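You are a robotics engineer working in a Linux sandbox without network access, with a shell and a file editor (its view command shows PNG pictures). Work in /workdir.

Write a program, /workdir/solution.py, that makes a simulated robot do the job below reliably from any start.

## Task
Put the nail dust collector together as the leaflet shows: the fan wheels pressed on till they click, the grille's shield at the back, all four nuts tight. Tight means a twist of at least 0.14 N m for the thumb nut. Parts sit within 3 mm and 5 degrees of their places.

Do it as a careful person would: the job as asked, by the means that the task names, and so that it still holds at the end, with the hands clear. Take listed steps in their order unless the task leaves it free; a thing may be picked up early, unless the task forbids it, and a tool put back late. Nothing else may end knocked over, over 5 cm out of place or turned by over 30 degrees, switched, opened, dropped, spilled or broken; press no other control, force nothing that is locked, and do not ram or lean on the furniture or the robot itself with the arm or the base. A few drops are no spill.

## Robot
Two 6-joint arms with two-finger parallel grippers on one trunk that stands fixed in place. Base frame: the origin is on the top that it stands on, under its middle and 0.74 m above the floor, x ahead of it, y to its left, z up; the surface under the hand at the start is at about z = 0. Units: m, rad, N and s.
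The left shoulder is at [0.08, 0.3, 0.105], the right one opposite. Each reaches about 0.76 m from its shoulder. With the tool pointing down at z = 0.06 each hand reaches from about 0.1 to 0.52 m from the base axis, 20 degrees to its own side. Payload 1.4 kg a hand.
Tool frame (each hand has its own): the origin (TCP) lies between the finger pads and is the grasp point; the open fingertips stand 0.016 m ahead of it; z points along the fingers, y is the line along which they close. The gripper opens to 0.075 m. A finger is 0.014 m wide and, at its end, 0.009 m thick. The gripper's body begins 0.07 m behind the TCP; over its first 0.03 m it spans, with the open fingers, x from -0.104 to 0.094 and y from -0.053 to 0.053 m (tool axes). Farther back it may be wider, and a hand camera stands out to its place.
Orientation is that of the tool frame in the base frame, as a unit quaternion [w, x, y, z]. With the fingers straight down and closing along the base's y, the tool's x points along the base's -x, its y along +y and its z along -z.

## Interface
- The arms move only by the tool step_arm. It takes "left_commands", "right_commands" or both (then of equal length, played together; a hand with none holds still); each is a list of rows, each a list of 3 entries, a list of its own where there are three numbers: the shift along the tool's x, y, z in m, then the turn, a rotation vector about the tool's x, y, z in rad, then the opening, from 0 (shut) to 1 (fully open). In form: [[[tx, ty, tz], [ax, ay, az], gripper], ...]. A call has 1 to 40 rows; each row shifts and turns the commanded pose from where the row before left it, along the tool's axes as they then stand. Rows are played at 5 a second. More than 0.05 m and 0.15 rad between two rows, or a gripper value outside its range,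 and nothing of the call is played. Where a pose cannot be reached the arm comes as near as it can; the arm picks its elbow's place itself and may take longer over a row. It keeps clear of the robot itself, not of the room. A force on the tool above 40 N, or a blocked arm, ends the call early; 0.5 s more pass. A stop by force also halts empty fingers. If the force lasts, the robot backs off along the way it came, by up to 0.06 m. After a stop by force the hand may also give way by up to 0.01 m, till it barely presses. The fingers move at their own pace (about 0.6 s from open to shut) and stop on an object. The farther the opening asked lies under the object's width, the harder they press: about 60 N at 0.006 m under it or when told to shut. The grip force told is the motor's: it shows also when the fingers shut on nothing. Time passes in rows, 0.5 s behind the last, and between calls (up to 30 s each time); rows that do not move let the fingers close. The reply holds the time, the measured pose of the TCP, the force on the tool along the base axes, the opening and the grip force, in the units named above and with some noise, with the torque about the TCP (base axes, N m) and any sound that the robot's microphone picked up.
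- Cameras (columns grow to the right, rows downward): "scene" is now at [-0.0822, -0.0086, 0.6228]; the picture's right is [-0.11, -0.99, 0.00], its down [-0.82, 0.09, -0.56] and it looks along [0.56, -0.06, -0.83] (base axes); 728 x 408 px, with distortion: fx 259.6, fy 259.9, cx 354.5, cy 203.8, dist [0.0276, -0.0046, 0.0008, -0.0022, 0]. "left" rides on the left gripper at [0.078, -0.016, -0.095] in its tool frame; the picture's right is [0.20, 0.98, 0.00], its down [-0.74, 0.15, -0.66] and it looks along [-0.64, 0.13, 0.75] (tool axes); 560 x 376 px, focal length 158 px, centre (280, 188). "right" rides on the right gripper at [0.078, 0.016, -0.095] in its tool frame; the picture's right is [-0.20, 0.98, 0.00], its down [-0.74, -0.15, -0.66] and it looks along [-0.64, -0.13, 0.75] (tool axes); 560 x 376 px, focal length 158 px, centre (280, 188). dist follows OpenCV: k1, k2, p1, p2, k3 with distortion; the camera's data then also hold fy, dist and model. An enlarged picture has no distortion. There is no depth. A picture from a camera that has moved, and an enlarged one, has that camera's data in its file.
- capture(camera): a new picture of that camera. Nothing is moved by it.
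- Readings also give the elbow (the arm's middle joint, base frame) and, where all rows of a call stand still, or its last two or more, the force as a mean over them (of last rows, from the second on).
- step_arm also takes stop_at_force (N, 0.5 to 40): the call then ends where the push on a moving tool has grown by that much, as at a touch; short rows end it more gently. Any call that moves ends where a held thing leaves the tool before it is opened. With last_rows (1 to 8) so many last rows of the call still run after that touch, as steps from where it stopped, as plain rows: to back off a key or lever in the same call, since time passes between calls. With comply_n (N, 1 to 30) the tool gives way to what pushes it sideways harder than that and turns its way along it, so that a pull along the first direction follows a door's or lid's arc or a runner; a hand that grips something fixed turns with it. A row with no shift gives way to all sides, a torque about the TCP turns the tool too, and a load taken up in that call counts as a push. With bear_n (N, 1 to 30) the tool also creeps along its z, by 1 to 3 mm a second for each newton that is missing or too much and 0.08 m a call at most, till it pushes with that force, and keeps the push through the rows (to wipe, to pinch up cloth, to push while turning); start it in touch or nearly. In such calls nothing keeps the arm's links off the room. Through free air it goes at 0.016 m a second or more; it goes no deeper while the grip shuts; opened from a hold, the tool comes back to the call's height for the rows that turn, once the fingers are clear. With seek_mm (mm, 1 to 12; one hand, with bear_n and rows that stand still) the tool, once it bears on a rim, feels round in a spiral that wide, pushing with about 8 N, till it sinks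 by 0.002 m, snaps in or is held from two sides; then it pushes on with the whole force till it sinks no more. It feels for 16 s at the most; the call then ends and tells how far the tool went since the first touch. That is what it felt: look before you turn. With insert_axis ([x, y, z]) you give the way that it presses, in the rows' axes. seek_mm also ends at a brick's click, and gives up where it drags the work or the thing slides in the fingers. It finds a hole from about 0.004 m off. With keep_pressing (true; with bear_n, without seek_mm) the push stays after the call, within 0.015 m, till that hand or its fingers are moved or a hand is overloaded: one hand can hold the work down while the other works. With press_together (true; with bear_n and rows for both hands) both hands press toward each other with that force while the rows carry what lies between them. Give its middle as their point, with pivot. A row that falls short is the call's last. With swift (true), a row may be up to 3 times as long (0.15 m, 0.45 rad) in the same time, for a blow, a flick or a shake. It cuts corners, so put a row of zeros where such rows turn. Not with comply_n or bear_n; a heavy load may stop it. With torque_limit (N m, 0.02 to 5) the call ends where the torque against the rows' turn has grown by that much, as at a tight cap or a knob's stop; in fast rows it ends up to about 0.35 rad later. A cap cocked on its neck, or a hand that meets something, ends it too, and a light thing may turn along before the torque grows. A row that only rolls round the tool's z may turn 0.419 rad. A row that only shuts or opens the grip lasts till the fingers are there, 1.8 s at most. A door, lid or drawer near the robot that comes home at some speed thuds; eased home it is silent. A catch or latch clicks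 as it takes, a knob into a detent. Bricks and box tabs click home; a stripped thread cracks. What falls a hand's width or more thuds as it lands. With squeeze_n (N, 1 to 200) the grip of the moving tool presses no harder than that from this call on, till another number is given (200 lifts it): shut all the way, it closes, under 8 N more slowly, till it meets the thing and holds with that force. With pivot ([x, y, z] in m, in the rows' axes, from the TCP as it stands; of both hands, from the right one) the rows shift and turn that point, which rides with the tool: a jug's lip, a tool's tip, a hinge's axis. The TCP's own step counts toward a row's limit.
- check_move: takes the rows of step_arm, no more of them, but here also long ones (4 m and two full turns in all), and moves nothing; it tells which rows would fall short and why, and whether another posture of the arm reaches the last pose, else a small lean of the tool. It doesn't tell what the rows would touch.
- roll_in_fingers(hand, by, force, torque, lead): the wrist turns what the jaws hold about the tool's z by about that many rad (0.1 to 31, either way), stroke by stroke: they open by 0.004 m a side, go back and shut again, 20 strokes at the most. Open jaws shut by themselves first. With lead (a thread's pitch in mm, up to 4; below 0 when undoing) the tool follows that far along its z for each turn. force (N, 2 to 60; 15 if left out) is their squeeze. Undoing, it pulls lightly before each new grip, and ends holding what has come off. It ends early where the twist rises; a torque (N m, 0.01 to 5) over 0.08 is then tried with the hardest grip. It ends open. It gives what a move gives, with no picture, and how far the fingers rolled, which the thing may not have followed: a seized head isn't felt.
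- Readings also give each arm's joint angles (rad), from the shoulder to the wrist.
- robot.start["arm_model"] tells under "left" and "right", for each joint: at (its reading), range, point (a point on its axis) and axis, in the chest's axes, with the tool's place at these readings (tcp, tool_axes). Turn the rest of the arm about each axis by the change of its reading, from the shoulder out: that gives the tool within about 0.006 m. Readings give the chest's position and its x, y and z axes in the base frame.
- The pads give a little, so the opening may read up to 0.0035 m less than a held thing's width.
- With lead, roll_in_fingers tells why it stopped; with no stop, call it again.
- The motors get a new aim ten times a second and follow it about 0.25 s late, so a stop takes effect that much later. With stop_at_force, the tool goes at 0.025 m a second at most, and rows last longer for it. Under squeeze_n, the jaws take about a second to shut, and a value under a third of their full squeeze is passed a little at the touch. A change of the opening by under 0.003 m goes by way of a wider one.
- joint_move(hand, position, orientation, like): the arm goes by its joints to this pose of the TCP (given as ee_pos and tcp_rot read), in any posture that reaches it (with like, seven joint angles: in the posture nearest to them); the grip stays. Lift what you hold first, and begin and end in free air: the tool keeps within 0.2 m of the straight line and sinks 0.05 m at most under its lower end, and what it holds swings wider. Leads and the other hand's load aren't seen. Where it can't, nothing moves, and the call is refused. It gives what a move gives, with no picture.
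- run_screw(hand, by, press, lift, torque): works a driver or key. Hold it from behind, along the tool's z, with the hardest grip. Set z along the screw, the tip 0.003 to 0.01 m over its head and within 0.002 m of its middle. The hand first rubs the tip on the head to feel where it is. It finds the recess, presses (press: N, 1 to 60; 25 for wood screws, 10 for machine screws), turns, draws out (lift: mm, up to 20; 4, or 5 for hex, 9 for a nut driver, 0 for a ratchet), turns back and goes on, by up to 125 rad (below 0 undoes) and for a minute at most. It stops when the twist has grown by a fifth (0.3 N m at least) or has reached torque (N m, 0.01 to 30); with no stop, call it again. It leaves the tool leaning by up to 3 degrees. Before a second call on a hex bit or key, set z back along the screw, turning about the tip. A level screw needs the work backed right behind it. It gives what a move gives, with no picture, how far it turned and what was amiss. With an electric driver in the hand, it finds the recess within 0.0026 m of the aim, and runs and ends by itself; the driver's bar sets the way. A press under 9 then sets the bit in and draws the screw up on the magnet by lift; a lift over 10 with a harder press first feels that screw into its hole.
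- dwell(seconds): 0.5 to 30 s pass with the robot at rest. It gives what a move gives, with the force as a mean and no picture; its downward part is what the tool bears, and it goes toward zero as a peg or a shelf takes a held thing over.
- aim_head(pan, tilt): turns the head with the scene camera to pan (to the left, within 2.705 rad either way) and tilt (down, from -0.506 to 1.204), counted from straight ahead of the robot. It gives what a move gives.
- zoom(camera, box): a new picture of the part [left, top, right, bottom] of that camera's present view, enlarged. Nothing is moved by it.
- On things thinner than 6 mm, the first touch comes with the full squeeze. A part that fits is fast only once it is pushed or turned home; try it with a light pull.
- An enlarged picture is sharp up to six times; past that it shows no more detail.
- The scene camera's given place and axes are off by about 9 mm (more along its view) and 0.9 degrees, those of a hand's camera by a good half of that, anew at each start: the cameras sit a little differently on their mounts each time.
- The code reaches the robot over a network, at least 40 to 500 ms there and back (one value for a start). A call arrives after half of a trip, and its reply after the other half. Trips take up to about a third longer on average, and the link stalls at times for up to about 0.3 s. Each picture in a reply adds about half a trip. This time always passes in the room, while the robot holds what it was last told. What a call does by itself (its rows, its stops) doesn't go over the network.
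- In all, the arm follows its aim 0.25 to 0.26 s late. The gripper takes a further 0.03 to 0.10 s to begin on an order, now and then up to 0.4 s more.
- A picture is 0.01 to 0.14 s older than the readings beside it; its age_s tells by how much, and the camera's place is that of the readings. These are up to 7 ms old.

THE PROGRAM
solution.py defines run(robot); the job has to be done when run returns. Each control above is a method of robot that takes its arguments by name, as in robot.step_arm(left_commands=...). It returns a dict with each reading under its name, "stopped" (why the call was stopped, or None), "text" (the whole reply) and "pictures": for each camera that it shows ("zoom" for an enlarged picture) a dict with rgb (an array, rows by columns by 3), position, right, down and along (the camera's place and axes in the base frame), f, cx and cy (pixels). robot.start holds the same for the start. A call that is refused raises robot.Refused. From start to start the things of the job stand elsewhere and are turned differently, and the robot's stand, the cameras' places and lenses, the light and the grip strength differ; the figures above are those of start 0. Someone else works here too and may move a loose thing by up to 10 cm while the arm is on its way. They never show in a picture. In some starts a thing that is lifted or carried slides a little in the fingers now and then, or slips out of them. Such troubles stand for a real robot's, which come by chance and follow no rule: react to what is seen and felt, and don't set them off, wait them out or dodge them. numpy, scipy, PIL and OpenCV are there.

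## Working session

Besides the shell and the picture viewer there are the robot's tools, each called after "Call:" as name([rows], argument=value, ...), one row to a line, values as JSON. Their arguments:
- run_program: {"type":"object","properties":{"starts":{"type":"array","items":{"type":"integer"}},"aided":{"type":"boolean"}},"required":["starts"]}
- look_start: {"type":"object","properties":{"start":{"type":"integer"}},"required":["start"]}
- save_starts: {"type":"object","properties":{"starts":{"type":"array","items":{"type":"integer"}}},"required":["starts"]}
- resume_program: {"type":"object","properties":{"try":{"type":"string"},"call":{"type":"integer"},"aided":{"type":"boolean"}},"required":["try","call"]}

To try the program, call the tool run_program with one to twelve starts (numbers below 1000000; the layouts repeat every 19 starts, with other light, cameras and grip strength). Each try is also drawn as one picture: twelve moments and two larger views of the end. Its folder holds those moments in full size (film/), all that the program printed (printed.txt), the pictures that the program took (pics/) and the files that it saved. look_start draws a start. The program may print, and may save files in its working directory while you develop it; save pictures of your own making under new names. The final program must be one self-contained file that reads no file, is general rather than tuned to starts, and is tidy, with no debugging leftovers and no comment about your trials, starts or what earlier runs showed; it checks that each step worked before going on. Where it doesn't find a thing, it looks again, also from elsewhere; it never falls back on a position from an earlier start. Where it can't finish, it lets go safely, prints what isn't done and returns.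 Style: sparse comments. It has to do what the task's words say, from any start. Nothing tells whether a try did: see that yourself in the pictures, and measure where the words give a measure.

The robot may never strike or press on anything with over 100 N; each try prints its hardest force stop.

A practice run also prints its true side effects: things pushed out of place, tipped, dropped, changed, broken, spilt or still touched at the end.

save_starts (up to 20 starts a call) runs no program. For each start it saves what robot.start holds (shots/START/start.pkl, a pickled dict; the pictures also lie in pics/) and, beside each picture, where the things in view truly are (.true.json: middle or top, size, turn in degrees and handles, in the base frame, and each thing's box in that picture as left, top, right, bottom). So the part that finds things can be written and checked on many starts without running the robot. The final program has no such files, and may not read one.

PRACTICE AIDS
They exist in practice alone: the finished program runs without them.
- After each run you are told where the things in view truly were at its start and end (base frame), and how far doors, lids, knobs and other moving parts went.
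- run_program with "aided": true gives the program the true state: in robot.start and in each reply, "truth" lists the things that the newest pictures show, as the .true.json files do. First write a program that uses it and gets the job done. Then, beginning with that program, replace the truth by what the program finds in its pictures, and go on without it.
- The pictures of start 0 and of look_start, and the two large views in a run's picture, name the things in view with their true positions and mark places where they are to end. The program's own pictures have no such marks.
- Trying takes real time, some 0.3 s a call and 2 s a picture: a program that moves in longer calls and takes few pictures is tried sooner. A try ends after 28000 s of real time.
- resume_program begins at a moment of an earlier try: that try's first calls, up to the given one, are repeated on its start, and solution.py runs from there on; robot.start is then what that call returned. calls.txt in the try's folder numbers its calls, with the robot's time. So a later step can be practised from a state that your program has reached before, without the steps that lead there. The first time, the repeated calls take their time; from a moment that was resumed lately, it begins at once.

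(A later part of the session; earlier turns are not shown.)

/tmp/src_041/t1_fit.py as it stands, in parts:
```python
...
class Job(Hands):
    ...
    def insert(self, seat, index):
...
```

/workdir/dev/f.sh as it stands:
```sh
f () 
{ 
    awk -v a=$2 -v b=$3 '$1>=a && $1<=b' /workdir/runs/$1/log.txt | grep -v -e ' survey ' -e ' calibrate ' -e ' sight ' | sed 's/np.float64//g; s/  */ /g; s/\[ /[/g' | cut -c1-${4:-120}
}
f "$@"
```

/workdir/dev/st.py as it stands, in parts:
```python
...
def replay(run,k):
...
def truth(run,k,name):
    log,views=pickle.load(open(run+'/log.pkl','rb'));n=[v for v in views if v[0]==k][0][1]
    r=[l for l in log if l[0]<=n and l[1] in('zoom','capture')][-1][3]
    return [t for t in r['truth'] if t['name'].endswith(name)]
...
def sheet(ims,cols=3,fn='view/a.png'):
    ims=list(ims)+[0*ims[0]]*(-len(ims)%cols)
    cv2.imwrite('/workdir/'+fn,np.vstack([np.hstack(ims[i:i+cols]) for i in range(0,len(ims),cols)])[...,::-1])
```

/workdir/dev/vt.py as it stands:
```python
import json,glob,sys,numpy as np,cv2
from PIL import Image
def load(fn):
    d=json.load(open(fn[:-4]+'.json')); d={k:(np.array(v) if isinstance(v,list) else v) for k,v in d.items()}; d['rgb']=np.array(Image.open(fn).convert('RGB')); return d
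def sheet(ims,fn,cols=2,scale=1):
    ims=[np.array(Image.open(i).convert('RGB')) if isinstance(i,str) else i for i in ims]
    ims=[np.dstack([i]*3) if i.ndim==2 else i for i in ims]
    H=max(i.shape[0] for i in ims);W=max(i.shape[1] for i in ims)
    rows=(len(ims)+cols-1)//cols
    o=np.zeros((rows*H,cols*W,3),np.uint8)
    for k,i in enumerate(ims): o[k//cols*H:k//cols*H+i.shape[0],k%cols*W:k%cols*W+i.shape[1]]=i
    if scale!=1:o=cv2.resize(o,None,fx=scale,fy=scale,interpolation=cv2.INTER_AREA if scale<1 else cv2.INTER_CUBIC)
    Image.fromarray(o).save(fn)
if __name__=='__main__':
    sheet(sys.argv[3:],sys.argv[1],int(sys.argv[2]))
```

```bash
cd /workdir; grep -H "STOPPED" runs/03[89]*/log.txt runs/04*/log.txt | grep -v -i torque | cut -c1-170 | head -40; echo; grep -H "TROUBLE" runs/042*/log.txt | cut -c1-150; ls dev/lib.py; cat dev/lib.py | head -40; cat dev/o.py dev/u11.py
```

```text
runs/038_start0/log.txt:956 1516s STOPPED step_arm stopped in row 13 (right hand): the held thing left the tool; the commanded pose is now the measured one 
runs/038_start1/log.txt:355 648s STOPPED step_arm stopped in row 5 (right hand): the force on the tool passed its limit at 40 N (the readings are from after the stop); th
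runs/038_start1/log.txt:1224 1930s STOPPED step_arm stopped in row 6 (right hand): the force on the tool passed its limit at 40 N (the readings are from after the stop); 
runs/038_start1/log.txt:1288 2024s STOPPED step_arm stopped in row 6 (right hand): the force on the tool passed its limit at 40 N (the readings are from after the stop); 
runs/038_start10/log.txt:327 616s STOPPED step_arm stopped in row 6 (right hand): the force on the tool passed its limit at 40 N (the readings are from after the stop); t
runs/038_start4/log.txt:203 380s STOPPED step_arm stopped in row 5 (right hand): the force on the tool passed its limit at 40 N (the readings are from after the stop); th
runs/038_start6/log.txt:231 509s STOPPED step_arm stopped in row 5 (right hand): the force on the tool passed its limit at 40 N (the readings are from after the stop); th
runs/038_start6/log.txt:1705 3382s STOPPED step_arm stopped in row 10 (right hand): the held thing left the tool; the commanded pose is now the measured one 
runs/038_start6/log.txt:1714 3398s STOPPED step_arm stopped in row 5 (right hand): the held thing left the tool; the commanded pose is now the measured one 
runs/038_start6/log.txt:1989 4054s STOPPED step_arm stopped in row 4 (right hand): the arm was blocked (hand on something outside); the commanded pose is now the measured
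runs/038_start6/log.txt:2018 4122s STOPPED step_arm stopped in row 7 (right hand): the held thing left the tool; the commanded pose is now the measured one 
runs/038_start7/log.txt:352 677s STOPPED step_arm stopped in row 5 (right hand): the force on the tool passed its limit at 40 N (the readings are from after the stop); th
runs/038_start7/log.txt:483 901s STOPPED step_arm stopped in row 5 (right hand): the force on the tool passed its limit at 40 N (the readings are from after the stop); th
runs/038_start7/log.txt:607 1120s STOPPED step_arm stopped in row 5 (right hand): the force on the tool passed its limit at 40 N (the readings are from after the stop); t
runs/038_start8/log.txt:750 1390s STOPPED step_arm stopped in row 6 (right hand): the held thing left the tool; the commanded pose is now the measured one 
runs/038_start8/log.txt:775 1431s STOPPED step_arm stopped in row 6 (right hand): the held thing left the tool; the commanded pose is now the measured one 
runs/038_start9/log.txt:606 1172s STOPPED step_arm stopped in row 5 (right hand): the force on the tool passed its limit at 40 N (the readings are from after the stop); t
runs/039_start11/log.txt:139 285s STOPPED step_arm stopped in row 1 (right hand): the held thing left the tool; the commanded pose is now the measured one 
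runs/039_start15/log.txt:545 920s STOPPED step_arm stopped in row 1 (right hand): the held thing left the tool; the commanded pose is now the measured one 
runs/039_start15/log.txt:617 1090s STOPPED step_arm stopped in row 11 (right hand): the held thing left the tool; the commanded pose is now the measured one 
runs/039_start15/log.txt:635 1132s STOPPED step_arm stopped in row 1 (right hand): the held thing left the tool; the commanded pose is now the measured one 
runs/039_start15/log.txt:663 1178s STOPPED step_arm stopped in row 4 (right hand): the held thing left the tool; the commanded pose is now the measured one 
runs/039_start15/log.txt:756 1354s STOPPED step_arm stopped in row 1 (right hand): the held thing left the tool; the commanded pose is now the measured one 
runs/039_start15/log.txt:804 1469s STOPPED step_arm stopped in row 31 (right hand): the held thing left the tool; the commanded pose is now the measured one 
runs/039_start15/log.txt:813 1484s STOPPED step_arm stopped in row 4 (right hand): the held thing left the tool; the commanded pose is now the measured one 
runs/039_start15/log.txt:830 1510s STOPPED step_arm stopped in row 20 (right hand): the held thing left the tool; the commanded pose is now the measured one 
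runs/039_start15/log.txt:837 1520s STOPPED step_arm stopped in row 5 (right hand): the held thing left the tool; the commanded pose is now the measured one 
runs/039_start15/log.txt:845 1533s STOPPED step_arm stopped in row 5 (right hand): the held thing left the tool; the commanded pose is now the measured one 
runs/039_start15/log.txt:862 1560s STOPPED step_arm stopped in row 17 (right hand): the held thing left the tool; the commanded pose is now the measured one 
runs/039_start15/log.txt:878 1585s STOPPED step_arm stopped in row 3 (right hand): the held thing left the tool; the commanded pose is now the measured one 
runs/039_start15/log.txt:885 1595s STOPPED step_arm stopped in row 4 (right hand): the held thing left the tool; the commanded pose is now the measured one 
runs/039_start16/log.txt:878 1398s STOPPED step_arm stopped in row 8 (right hand): the held thing left the tool; the commanded pose is now the measured one 
runs/039_start18/log.txt:785 1477s STOPPED step_arm stopped in row 2 (right hand): the force on the tool passed its limit at 56 N (the readings are from after the stop); 
runs/039_start18/log.txt:863 1686s STOPPED step_arm stopped in row 2 (right hand): the force on the tool passed its limit at 55 N (the readings are from after the stop); 
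runs/039_start18/log.txt:953 1921s STOPPED step_arm stopped in row 2 (right hand): the force on the tool passed its limit at 46 N (the readings are from after the stop); 
runs/039_start22/log.txt:819 1500s STOPPED step_arm stopped in row 1 (right hand): the held thing left the tool; the commanded pose is now the measured one 
runs/039_start25/log.txt:750 1118s STOPPED step_arm stopped in row 7 (right hand): the held thing left the tool; the commanded pose is now the measured one 
runs/039_start25/log.txt:1201 2060s STOPPED step_arm stopped in row 40 (right hand): the arm was blocked (hand on something outside); the commanded pose is now the measur
runs/039_start25/log.txt:1455 2484s STOPPED step_arm stopped in row 6 (right hand): the held thing left the tool; the commanded pose is now the measured one 
runs/040_start29/log.txt:779 1193s STOPPED step_arm stopped in row 1 (right hand): the force on the tool passed its limit at 40 N (the readings are from after the stop); 

runs/042_start58/log.txt:357 394s TROUBLE the fingers missed the wheel 
runs/042_start58/log.txt:386 441s TROUBLE the arm was stopped: stopped in row 4 (right hand): the held thing left the tool; the commanded pose is now 
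runs/042_start62/log.txt:664 976s TROUBLE the fingers miss the nut 
runs/042_start62/log.txt:681 998s TROUBLE the nut is out of reach 
runs/042_start62/log.txt:705 1029s TROUBLE the fingers missed the nut 
runs/042_start62/log.txt:849 1332s TROUBLE the nut is not where it was 
runs/042_start62/log.txt:1012 1633s TROUBLE no nut is in sight 
runs/042_start62/log.txt:1067 1687s TROUBLE no nut is in sight 
runs/042_start62/log.txt:1122 1740s TROUBLE no nut is in sight 
runs/042_start62/log.txt:1177 1793s TROUBLE no nut is in sight 
runs/042_start62/log.txt:1232 1846s TROUBLE no nut is in sight 
runs/042_start62/log.txt:1287 1901s TROUBLE no nut is in sight 
runs/042_start64/log.txt:221 311s TROUBLE the fingers missed the wheel 
runs/042_start67/log.txt:847 1120s TROUBLE the grille could not be picked up 
runs/042_start67/log.txt:1120 1387s TROUBLE the grille could not be picked up 
runs/042_start67/log.txt:1429 1668s TROUBLE the grille could not be picked up 
runs/042_start67/log.txt:1435 1676s TROUBLE the arm was stopped: stopped in row 12 (right hand): the arm was blocked; the commanded pose is now the me
runs/042_start67/log.txt:1523 1761s TROUBLE the fingers do not get round the grille 
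runs/042_start69/log.txt:438 661s TROUBLE the arm does not get there 
runs/042_start69/log.txt:987 1854s TROUBLE the arm was stopped: stopped in row 11 (right hand): the held thing left the tool; the commanded pose is no
dev/lib.py
import glob,pickle,sys,time,json
for _f in sorted(glob.glob('/workdir/src/s[1-9]*.py')): exec(compile(open(_f).read(),_f,'exec'))
from vt import load,sheet
np.set_printoptions(precision=2,suppress=True,linewidth=200)
def draw(view,shape,T,k=1,img=None,colour=(255,0,0),others=()):
    if img is None:
        img=cv2.resize(view.rgb,None,fx=k,fy=k,interpolation=cv2.INTER_CUBIC)
        m=cv2.resize(view.mask,None,fx=k,fy=k,interpolation=cv2.INTER_NEAREST);img[(m>0)&(cv2.erode(m,np.ones((3,3)))==0)]=(0,255,255)
    P,u,n=view.visible(shape,T,others,gap=5)
    for p in (u+.5)*k-.5: cv2.circle(img,tuple(np.rint(p*16).astype(int)),10,colour,-1,cv2.LINE_AA,4)
    return img
import sys,glob
sys.path.insert(0,'/workdir/dev')
from vt import sheet
r=sorted(glob.glob(f'/workdir/runs/{sys.argv[1]}*'))[-1];n=[int(x) for x in sys.argv[2:]]
sheet([f'{r}/o{i:03d}.jpg' for i in n],'/workdir/view/a.png',min(3,len(n)) if len(n)!=4 else 2)
import os,sys,re; os.chdir('/workdir'); sys.path.insert(0,'dev')
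from u2 import *
run='runs/042_start62';log,views,F=picfiles(run);ims=[]
for k,c,h in ((99,(285,200),90),(107,(435,135),45),(108,(430,150),60),(109,(430,150),60),(110,(430,165),45),(112,(380,140),90)):
    v,seen,n=getview(F,views,k)
    im=v.rgb[max(c[1]-h,0):c[1]+h,c[0]-h:c[0]+h].astype(float)
    ims.append(cv2.resize((255*(im/255)**.55).astype(np.uint8),(400,400),interpolation=cv2.INTER_CUBIC))
    print(k,n,v.f,[(t['centre'],t['foot_top_z']) for t in [x for x in log if x[0]<=n and 'truth' in x[3]][-1][3]['truth'] if 'nut' in t['name']])
sheet(ims,3)
```

```bash
cd /workdir; cat > dev/u11.py <<'EOF'
import os,sys,re; os.chdir('/workdir'); sys.path.insert(0,'dev')
from st import *
run='runs/042_start62';ims=[]
for k,c,h in ((99,(285,200),90),(107,(435,135),45),(108,(430,150),60),(109,(430,150),60),(110,(430,165),45),(112,(380,140),90)):
    v,seen,r=replay(run,k)
    im=v.rgb[max(c[1]-h,0):c[1]+h,c[0]-h:c[0]+h].astype(float)
    ims.append(cv2.resize((255*(im/255)**.55).astype(np.uint8),(400,400),interpolation=cv2.INTER_CUBIC))
    print(k,v.f,[(t['centre'],t.get('foot_top_z')) for t in truth(run,k,'nut')])
sheet(ims,3)
EOF
python3 dev/u11.py; bash dev/f.sh 042_start62 560 860 150 | cut -c1-150 | head -120
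```

```text
99 713.1 [([0.414, -0.172, 0.01], [-0.005, 0.026]), ([0.336, -0.074, 0.078], [0.07, 0.086]), ([0.447, -0.356, 0.008], [0.0, 0.017]), ([0.426, -0.091, 0.008], [0.0, 0.017])]
107 379.6 [([0.283, -0.13, 0.08], [0.064, 0.097]), ([0.336, -0.074, 0.078], [0.07, 0.086]), ([0.447, -0.356, 0.008], [0.0, 0.017]), ([0.426, -0.091, 0.008], [0.0, 0.017])]
108 368.1 [([0.273, -0.116, 0.078], [0.07, 0.087]), ([0.336, -0.074, 0.078], [0.07, 0.086]), ([0.447, -0.356, 0.008], [0.0, 0.017]), ([0.426, -0.091, 0.008], [0.0, 0.017])]
109 363.6 [([0.273, -0.116, 0.078], [0.07, 0.087]), ([0.336, -0.074, 0.078], [0.07, 0.086]), ([0.447, -0.356, 0.008], [0.0, 0.017]), ([0.426, -0.091, 0.008], [0.0, 0.017])]
110 377.9 [([0.273, -0.116, 0.078], [0.07, 0.087]), ([0.336, -0.074, 0.078], [0.07, 0.086]), ([0.447, -0.356, 0.008], [0.0, 0.017]), ([0.426, -0.091, 0.008], [0.0, 0.017])]
112 713.1 [([0.273, -0.116, 0.078], [0.07, 0.087]), ([0.336, -0.074, 0.078], [0.07, 0.086]), ([0.447, -0.356, 0.008], [0.0, 0.017]), ([0.426, -0.091, 0.008], [0.0, 0.017])]
560 778s stroke 15.0 False 20.7 [2.3 -1.1 -0. 0.5 -0.4 -0.2] 
566 794s stroke 18.8 False 20.6 [2.1 -0.8 -0.7 0.3 -0.4 -0.1] 
573 811s stroke 22.5 False 20.7 [1.2 -0.5 0. 0.2 -0.1 -0.2] 
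579 827s stroke 26.2 False 20.7 [2.4 -1. 0.7 0.2 -0.1 -0.3] 
585 843s stroke 30.0 False 20.9 [1.5 -0.3 0.6 0.4 -0.1 -0.2] 
591 859s stroke 33.8 False 20.9 [0.4 -0.9 -1.8 0.2 -0.4 -0.3] 
597 878s stroke 37.5 False 20.5 [1.1 -0.6 -0.4 0.3 -0.1 -0.2] 
604 893s STOPPED step_arm stopped in row 9 (right hand): the torque grew by the amount asked; the commanded pose is now the measured one 
604 893s stroke 38.5 True 20.9 [-0.4 0.4 -0.8 -0.1 0.2 -2.1] 
610 906s STOPPED step_arm stopped in row 15 (right hand): the torque grew by the amount asked; the commanded pose is now the measured one 
610 906s wring stopped in row 15 (r [-1.3 0.1 -0.2 0.2 -0.2 11.1] 
611 910s STOPPED step_arm stopped in row 8 (right hand): the torque grew by the amount asked; the commanded pose is now the measured one 
611 910s wring stopped in row 8 (ri [-0.2 0.2 0. -0. -0. 4.8] 
611 910s tight 38.5 
613 912s CHECKPOINT 9 
613 912s fetch nut [411.2 -175.9] [(2.0), (2.0), (2.1)] 
617 918s measure nut 0.4 [-1.2 0.9 8. -0.1 -5. -0.8] #99
618 918s refind nut [((0.35), 414.0, -175.0)] #100
622 924s at grasp nut 0.8 [0.3 -0.5 0.8 -0.2 0.1 -0. ] [0.4 -0.9 -0.4 0.3 0.8 0.4] 
623 925s grip 22.9 56.1 [1.1 -0. 2.3 -0. 0.5 0. ] 
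625 927s held 1 0.4 [0.2 0.3 1.4 -0.2 1.2 0.3] #101
625 927s turn 2.0 
630 932s measure closed 0.76 [-1.7 -0.6 2.7 0. -0.5 0. ] #102
631 932s held 0.4 0.33 [-1. -0.4 0.5 2.2 0.7 0.6] #103
631 932s held 1 0.35 [-1.6 -0.3 1.4 -0.4 4.9 0.4] #104
631 932s held 5 0.6 [4.9 2.6 -11.9 -10. 11. -1.2] #105
631 932s stud 0.17 [-1.7 -0.6] #106
633 937s settled 0.36 
634 938s dipped [-0.2 -0.4 6.1 0. 1.3 0.1] [-3.1, -2.3, 1.0] 
635 940s lowered [0.1 -0.5 5.7 0.3 0.5 0.5] [2.4, 3.2, 5.1] 
643 950s measure closed 0.68 [1.4 -0.3 1.7 0.1 -0.4 0.1] #107
646 956s stroke 0.0 False 0.1 [0.7 0.9 -0.6 -0.2 0. 0.1] 
650 959s measure closed 0.68 [0.2 -0.5 1.1 -0.1 -0.3 -0. ] #108
653 965s stroke 0.0 False 4.4 [-0.4 1.7 1. -0.8 -0.2 -0.1] 
657 968s measure closed 0.67 [-0.1 0.2 0.4 -0.2 -0.2 0. ] #109
660 974s stroke 0.0 False 0.1 [2. -0.3 -3.1 0.3 0.6 0.2] 
663 976s measure closed 0.67 [0.8 0.8 1.5 0.2 -0.3 0.2] #110
664 976s TROUBLE the fingers miss the nut 
677 987s measure closed 0.75 [-2.8 0.9 -0.4 0.3 0.1 -0.7] #111
677 987s fetch nut [293.6 -133.6] [(4.0), (4.1), (4.1)] 
681 998s measure nut 0.48 [-15.4 20.4 6.9 2.6 -2.6 1.9] #112
681 998s bring nut inf [(inf, None)] None 
681 998s TROUBLE the nut is out of reach 
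694 1008s measure closed 0.73 [-0. -0. -0.5 0.3 0.1 0. ] #113
694 1008s fetch nut [442.4 -359.1] [(2.0), (2.1), (2.1)] 
698 1020s measure nut 0.66 [3.2 2.4 2.8 0.4 -1.2 0.8] #114
701 1024s at grasp nut 1.0 [0.4 0.1 1.4 -0.3 -0.1 -0.2] [0.3 -0.5 -0.4 0.3 0.5 0.4] 
702 1025s grip 0.0 38.5 [1.3 -0. 2.4 -0. 0.2 -0. ] 
705 1029s TROUBLE the fingers missed the nut 
718 1040s measure closed 0.72 [0. 0. -0.5 0.3 0.1 -0. ] #115
718 1040s fetch nut [381.7 -419.4] [(2.2), (2.1), (2.1)] 
722 1050s measure nut 0.68 [5.5 3.8 1.7 1. -1.5 0.7] #116
725 1054s at grasp nut 0.4 [-0.3 -1.1 2.2 -0.1 0. 0.1] [0.2 -0.7 -0. 0.1 0.4 0.4] 
726 1056s grip 20.7 56.1 [-0.4 -0. 2.3 -0. -0. 0. ] 
728 1057s held 1 0.73 [-0.7 0. 0.6 0.1 0.3 -0. ] #117
728 1057s turn 2.0 
733 1065s measure closed 0.7 [0.7 -0.5 2.6 0.2 -0.5 0.4] #118
734 1065s held 0.4 0.6 [-0.1 -0.1 0.3 -0.2 -0. -0.1] #119
734 1065s stud 0.27 [-0.1 0.5] #120
740 1075s settled 0.72 
741 1077s dipped [-2.1 -0.2 11.3 0.3 -0.1 0.1] [-0.6, -1.9, 5.8] 
742 1082s stirred [-2.2 0.1 11.5 0.6 -0.2 0.2] [1.1, 0.2, 6.4] 
747 1090s settled 0.67 
748 1092s dipped [-2.5 0.8 11.3 0.3 0.3 0.1] [-3.3, -2.4, 5.9] 
749 1096s stirred [-3.2 2.7 11.3 1. 0.3 0.1] [-2.0, -1.3, 5.6] 
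754 1105s settled 0.62 
755 1107s dipped [-2.4 0.1 11. 0.1 0.2 0.1] [-1.5, -1.8, 5.9] 
756 1111s stirred [-2.7 0. 11.1 0.6 -0.2 0.1] [1.0, 1.5, 7.1] 
758 1114s settled 0.46 
759 1116s dipped [-0.9 0.2 11.1 0.2 -0.2 -0.1] [-4.2, -1.6, 5.1] 
760 1121s stirred [0.3 -0.5 5.4 1. -0.9 -0.2] [-1.1, -0.4, 2.5] 
761 1122s lowered [0.5 -1. 5.4 0. -0.6 -0.1] [3.2, 3.2, 6.3] 
769 1132s measure closed 0.7 [1. -0.8 1.6 0.1 -0.4 -0. ] #121
773 1143s stroke 3.8 False 21.0 [1.6 0.3 0.9 0.4 0.2 -0.5] 
779 1159s stroke 7.5 False 21.4 [1.8 0. 1.2 0.3 0.1 -0.2] 
785 1176s stroke 11.2 False 21.1 [1.1 0.3 0.4 0. -0.2 -0.6] 
791 1192s stroke 15.0 False 20.5 [2.2 0.3 -0.1 -0.1 0.3 -0.4] 
797 1208s stroke 18.8 False 20.7 [0.1 0.1 0. 0.2 -0.3 -0.2] 
804 1226s stroke 22.5 False 21.0 [0.6 0.2 0.1 -0. 0. -0.1] 
810 1242s stroke 26.2 False 20.6 [1.3 0.1 0.3 0.2 -0.3 -0.5] 
816 1258s stroke 30.0 False 20.7 [1.3 -0.2 -1.2 0. -0.3 -0.4] 
822 1274s stroke 33.8 False 20.9 [1.4 -0.1 1.4 0.2 -0.2 -0.3] 
828 1292s stroke 37.5 False 20.8 [0.8 -0. -0.4 -0.2 -0.2 0. ] 
835 1307s STOPPED step_arm stopped in row 9 (right hand): the torque grew by the amount asked; the commanded pose is now the measured one 
835 1307s stroke 38.5 True 20.8 [-1. -0.2 -0.2 0.1 0.3 -1.2] 
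841 1316s STOPPED step_arm stopped in row 5 (right hand): the torque grew by the amount asked; the commanded pose is now the measured one 
841 1316s wring stopped in row 5 (ri [0.2 -0. 0.1 0.2 -0.1 1.7] 
842 1323s STOPPED step_arm stopped in row 16 (right hand): the torque grew by the amount asked; the commanded pose is now the measured one 
842 1323s wring stopped in row 16 (r [-0.5 0.3 -0.1 -0. 0.1 13.3] 
842 1323s tight 38.5 
844 1325s CHECKPOINT 10 
844 1325s fetch nut [446.3 -358. ] [(2.1), (2.1), (2.1)] 
848 1332s measure nut 0.01 [-7.3 -0.1 -2.8 0.2 2.3 -0.8] #122
849 1332s refind nut [] #123
849 1332s TROUBLE the nut is not where it was 
```

View /workdir/view/a.png

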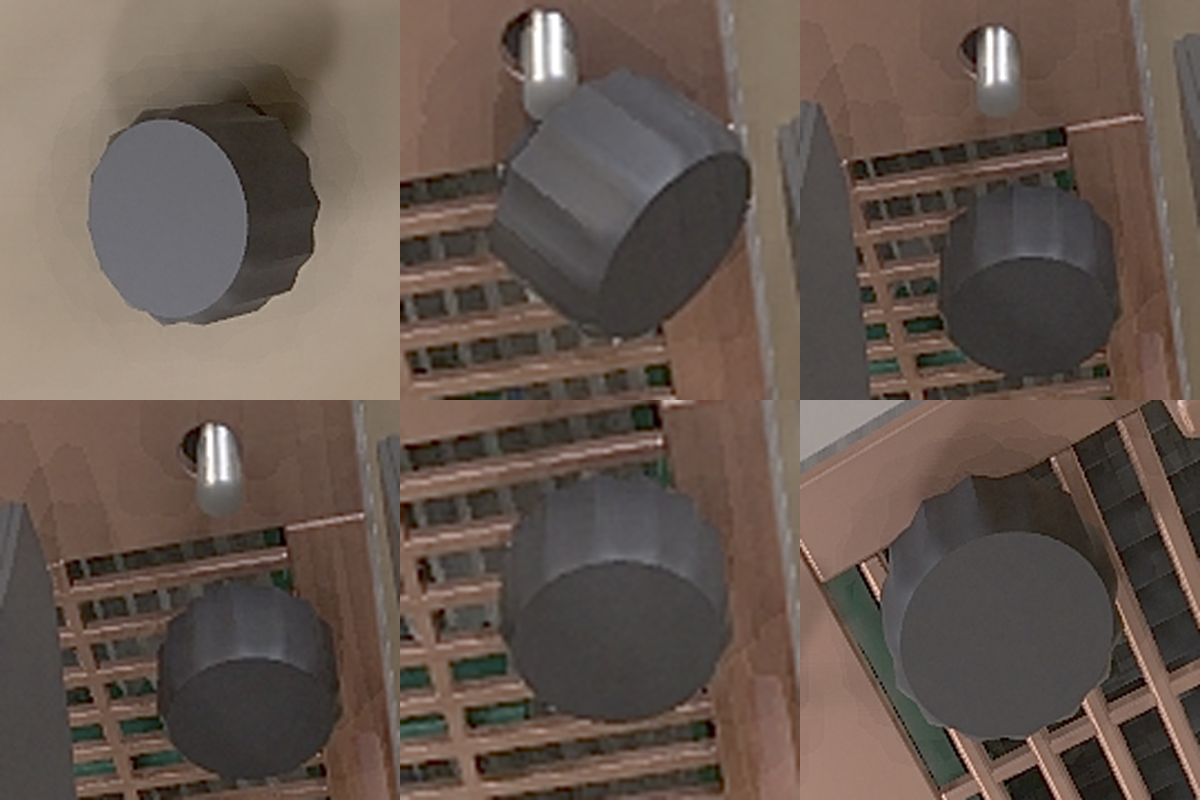

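```bash
cd /workdir; for x in "038_start0 945 1010" "039_start16 868 925" "039_start22 808 860" "039_start25 740 790" "039_start25 1445 1490" "042_start58 375 420" "042_start69 975 1030"; do set -- $x; echo "== $1"; bash dev/f.sh $1 $2 $3 110 | head -14; done; grep -H "STOPPED" runs/040*/log.txt runs/041*/log.txt | grep "left the" | cut -c1-100
```

```text
== 038_start0
947 1493s STOPPED step_arm stopped in row 24 (right hand): the torque grew by the amount asked; the commanded 
947 1493s stroke 37.8 True 20.7 [0.3 -0.3] [-13.2 -3.3 -2.2 0.4 -3.5 1.4] 
952 1499s measure nut 0.38 [-0. 0.4 0.2 0.2 0. 0. ] #166
955 1510s STOPPED step_arm stopped in row 20 (right hand): the torque grew by the amount asked; the commanded 
955 1510s wring stopped in row 20 (r [-0.7 -2.5 -0.1 0.4 -0. 16.1] 
956 1516s STOPPED step_arm stopped in row 13 (right hand): the held thing left the tool; the commanded pose is
956 1516s wring stopped in row 13 (r [-5.9 -3. 1.3 1. -1.3 11.8] 
956 1516s stroke 38.2 False 0.1 [-0.2 0.5] [-7.6 -1.7 0.2 1.1 -1.7 -0.9] 
960 1520s measure nut 0.35 [0.2 -6.2 -4.3 -3.2 -0.2 0.2] #167
964 1526s STOPPED step_arm stopped in row 2 (right hand): the torque grew by the amount asked; the commanded p
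964 1526s stroke 38.2 True 20.6 [2.5 -8.2] [-0.3 -0.3 -0.8 -0.2 0.1 1.7] 
968 1530s measure nut 0.55 [0.7 -3.3 3.1 0.1 -1.5 -0.8] #168
971 1536s STOPPED step_arm stopped in row 8 (right hand): the torque grew by the amount asked; the commanded p
971 1536s wring stopped in row 8 (ri [-0.6 -0.3 -0.2 0.5 0.2 3.7] 
== 039_start16
869 1384s stroke 7.5 False 21.2 [-0.2 0.4] [-0.9 -0.4 0.2 0.3 -0.7 -0.2] 
873 1390s measure nut 0.37 [-2.8 5.3 5. 2.7 1.2 0.1] #146
878 1398s STOPPED step_arm stopped in row 8 (right hand): the held thing left the tool; the commanded pose is 
878 1398s stroke 8.2 False 0.1 [-7. 6.5] [-10.2 -7.9 -0.1 1.2 -1.8 -3.3] 
883 1405s measure nut 0.4 [-0.2 -0.9 -2.1 -2. 0.1 1. ] #147
887 1417s stroke 12.0 False 20.0 [1.2 -1.6] [-13. 2.4 0.5 -0.8 -3.4 0.6] 
891 1424s measure nut 0.39 [-0.1 0.3 0.6 0.2 0.1 0. ] #148
894 1433s stroke 15.8 False 20.1 [-0.5 0.5] [-13.3 2.7 0.6 -1.1 -3.3 0.4] 
898 1440s measure nut 0.38 [-0.5 0.3 -1.8 -1.4 0.3 1. ] #149
901 1450s stroke 19.5 False 19.5 [0.3 -0.5] [-13.9 2.4 0.1 -0.9 -3.1 0.1] 
905 1456s measure nut 0.4 [0.1 0.1 0.1 -0. -0.1 -0. ] #150
908 1466s stroke 23.2 False 19.0 [-0. 0.2] [-14.5 2.3 0.1 -1.2 -3.3 0.4] 
912 1473s measure nut 0.44 [-0.6 0.5 -1.4 0.2 -1.3 -1.1] #151
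915 1483s stroke 27.0 False 20.6 [-0.1 -0.6] [-11.9 2.3 -1.8 -1. -2.6 -0. ] 
== 039_start22
809 1475s measure nut 0.53 [0.6 -1.7 2. -0.1 -0.1 0.2] #135
812 1486s stroke 11.2 False 20.7 [-0.1 -0.5] [0.5 -0.5 0.4 0.1 -0. -0.2] 
816 1493s measure nut 0.39 [-4. 5.5 4.8 2.6 1.9 -0. ] #136
819 1500s STOPPED step_arm stopped in row 1 (right hand): the held thing left the tool; the commanded pose is 
819 1500s stroke 11.2 False 0.0 [-7. 7.2] [-7.4 1.4 0.2 -0.5 -1.4 -0. ] 
824 1506s measure nut 0.36 [3.7 -5.6 -4. -2.6 -1.8 0.1] #137
828 1519s stroke 15.0 False 20.7 [6. -6.5] [-1.4 0.2 0.3 0.2 -0.4 -0.5] 
832 1526s measure nut 0.49 [2. -2.4 2.5 -0.2 -0.3 0. ] #138
835 1538s stroke 18.8 False 20.7 [1.1 -0.7] [-0.9 -0.3 0.2 0.2 -0.1 -0.2] 
839 1545s measure nut 0.51 [0.8 -1.5 2.1 -0. 0. 0.2] #139
842 1555s stroke 22.5 False 20.9 [-0.1 -0.3] [1.2 0.1 0.5 0.4 0.6 -0.2] 
846 1563s measure nut 0.54 [0.8 -1.7 3.1 -1.3 2.4 2.2] #140
849 1574s stroke 26.2 False 21.1 [-0.1 0.4] [0.2 -0.3 -0.3 0.3 0.2 -0.4] 
853 1581s measure nut 0.56 [0.4 -1.6 2.7 -1.5 2.4 2.3] #141
== 039_start25
741 1104s stroke 14.5 False 19.1 [-0.1 -0. ] [-15.8 1. 1.4 -0.5 -3.8 1. ] 
747 1113s measure nut 0.35 [0.2 -0.7 -0.3 -0.3 -0.1 0.1] #140
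750 1118s STOPPED step_arm stopped in row 7 (right hand): the held thing left the tool; the commanded pose is 
750 1118s stroke 15.1 False 0.2 [0.2 -0.9] [-10.4 -4.9 1.8 1.4 -1.9 0.5] 
756 1125s measure nut 0.47 [0.4 -0. 2. 0.5 0.1 -0.1] #141
759 1134s stroke 18.8 False 20.0 [-0.6 1.2] [-14.7 0.9 0.6 -0.4 -3.4 0.5] 
764 1142s measure nut 0.37 [4.2 -4.3 -3.7 -1.9 -1.8 -0. ] #142
768 1153s stroke 22.4 False 21.1 [4.9 -6.6] [-1.6 -0.7 0.1 -0.5 -0.8 -0.6] 
773 1160s measure nut 0.35 [1.2 -1.8 0.5 -1.6 1.9 2. ] #143
776 1169s stroke 26.0 False 20.5 [0. 0.] [-2.5 -0.6 2.5 0.2 -0.7 -0.6] 
781 1176s measure nut 0.46 [-4.1 4. 4.4 1.9 2. 0.1] #144
784 1181s stroke 26.0 False 8.1 [-5.5 7.3] [-5.5 2.6 0.1 -0.1 -0.6 -0.3] 
788 1185s measure nut 0.48 [5. -5.1 -4.3 -2.1 -2.2 -0.1] #145
== 039_start25
1449 2474s settled 1.81 
1450 2474s held 0.4 0.61 [0.1 -0. -0. 0. -0.5 0. ] #262
1451 2474s measure grille 0.6 [-0.3 -2.3 -0.4 0.4 -0.7 0.1] #263
1451 2474s hover [1.3 0.7 7.8 -0.3 -0.8 0. ] 
1455 2484s STOPPED step_arm stopped in row 6 (right hand): the held thing left the tool; the commanded pose is
1457 2488s settled 5.36 
1457 2488s TROUBLE the rest slipped out 
1469 2498s measure case 0.62 [-2.1 -0.2 4. -0.4 0. -0.5] #264
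1478 2505s measure case 0.65 [-0. -0. 3.8 -0.3 -0. -0. ] #265
1481 2516s search rest [0.2 -0.3] [] #266
1484 2521s search rest [0.4 -0.1] [] #267
1487 2526s search rest [0.1 -0.1] [] #268
1490 2529s search rest [0.2 0. ] [] #269
== 042_start58
378 425s measure wheel 0.63 [0.9 3.1 0.2 0.5 -0.7 0.1] #39
381 429s at grasp wheel 1.1 [6.4 2.5 -2.2 -0.4 1.8 -0.8] [0.1 0.3 -0.4 -0. 0.4 0.2] 
382 431s grip 22.1 53.0 [6.7 0. -1.8 0. 2.1 -0. ] 
386 441s STOPPED step_arm stopped in row 4 (right hand): the held thing left the tool; the commanded pose is n
386 441s TROUBLE the arm was stopped: stopped in row 4 (right hand): the held thing left the tool; the command
399 453s measure case 0.73 [0. -0. -0.1 -0. 0. 0. ] #40
399 453s bring wheel inf [((0.7), None)] [0. -0.1 -0. ] 
404 474s measure wheel 0.5 [2. 4.6 -0.8 0.9 -0.8 0.1] #41
406 478s pressed [0. -0.6 -0.2] 
407 480s dragged [19.4 -56.8 -0. ] [17.5 -74.5 -0. ] 
410 483s measure wheel 0.57 [-9.5 43.7 -2.7 3.2 0.3 3.1] #42
416 483s fetch wheel [34.2 -97.4] [] 
== 042_start69
975 1834s measure closed 0.75 [-0.1 0.1 1.4 0.2 -0.6 0. ] #130
979 1842s measure rest 0.64 [2. 1.4 -0.3 0.4 -0.8 -0.2] #131
982 1847s at grasp rest 1.2 [-1.2 0.5 -1. -0.1 -0.5 0. ] [0.3 -0.6 -0.7 0.5 0.4 0.3] 
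983 1849s grip 45.0 51.0 [-0.3 0. 1.6 0. -0.1 0. ] 
985 1850s held 1 0.82 [3.3 -0.1 -1.3 0.5 -1.2 0. ] #132
985 1850s turn 0.2 
987 1854s STOPPED step_arm stopped in row 11 (right hand): the held thing left the tool; the commanded pose is
987 1854s TROUBLE the arm was stopped: stopped in row 11 (right hand): the held thing left the tool; the comma
1000 1866s measure closed 0.75 [-0.7 0.6 -0.2 0.3 -0. -0.2] #133
1000 1866s fetch rest [495.2 -242.1] [(0.2), (1.3), (2.3)] 
1005 1880s measure closed 0.74 [0.9 -0.9 2.3 -0. -0.6 -0. ] #134
1006 1880s measure closed 0.75 [-0. 0. 2.3 0. -0.6 0. ] #135
1010 1887s measure rest 0.65 [6.3 -0.8 3.3 -0.4 -1.5 0.2] #136
1013 1892s at grasp rest 0.3 [-0. 0.1 1.3 -0.2 0. 0.1] [0.3 -0.8 -0.3 0.4 0.4 0.5] 
runs/040_start35/log.txt:416 660s STOPPED step_arm stopped in row 10 (right hand): the held thing le
runs/040_start37/log.txt:1198 1995s STOPPED step_arm stopped in row 1 (right hand): the held thing l
runs/040_start37/log.txt:1309 2185s STOPPED step_arm stopped in row 1 (right hand): the held thing l
runs/040_start37/log.txt:1316 2195s STOPPED step_arm stopped in row 1 (right hand): the held thing l
runs/040_start37/log.txt:1384 2308s STOPPED step_arm stopped in row 1 (right hand): the held thing lgrep: runs/041*/log.txt: No such file or directory
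```

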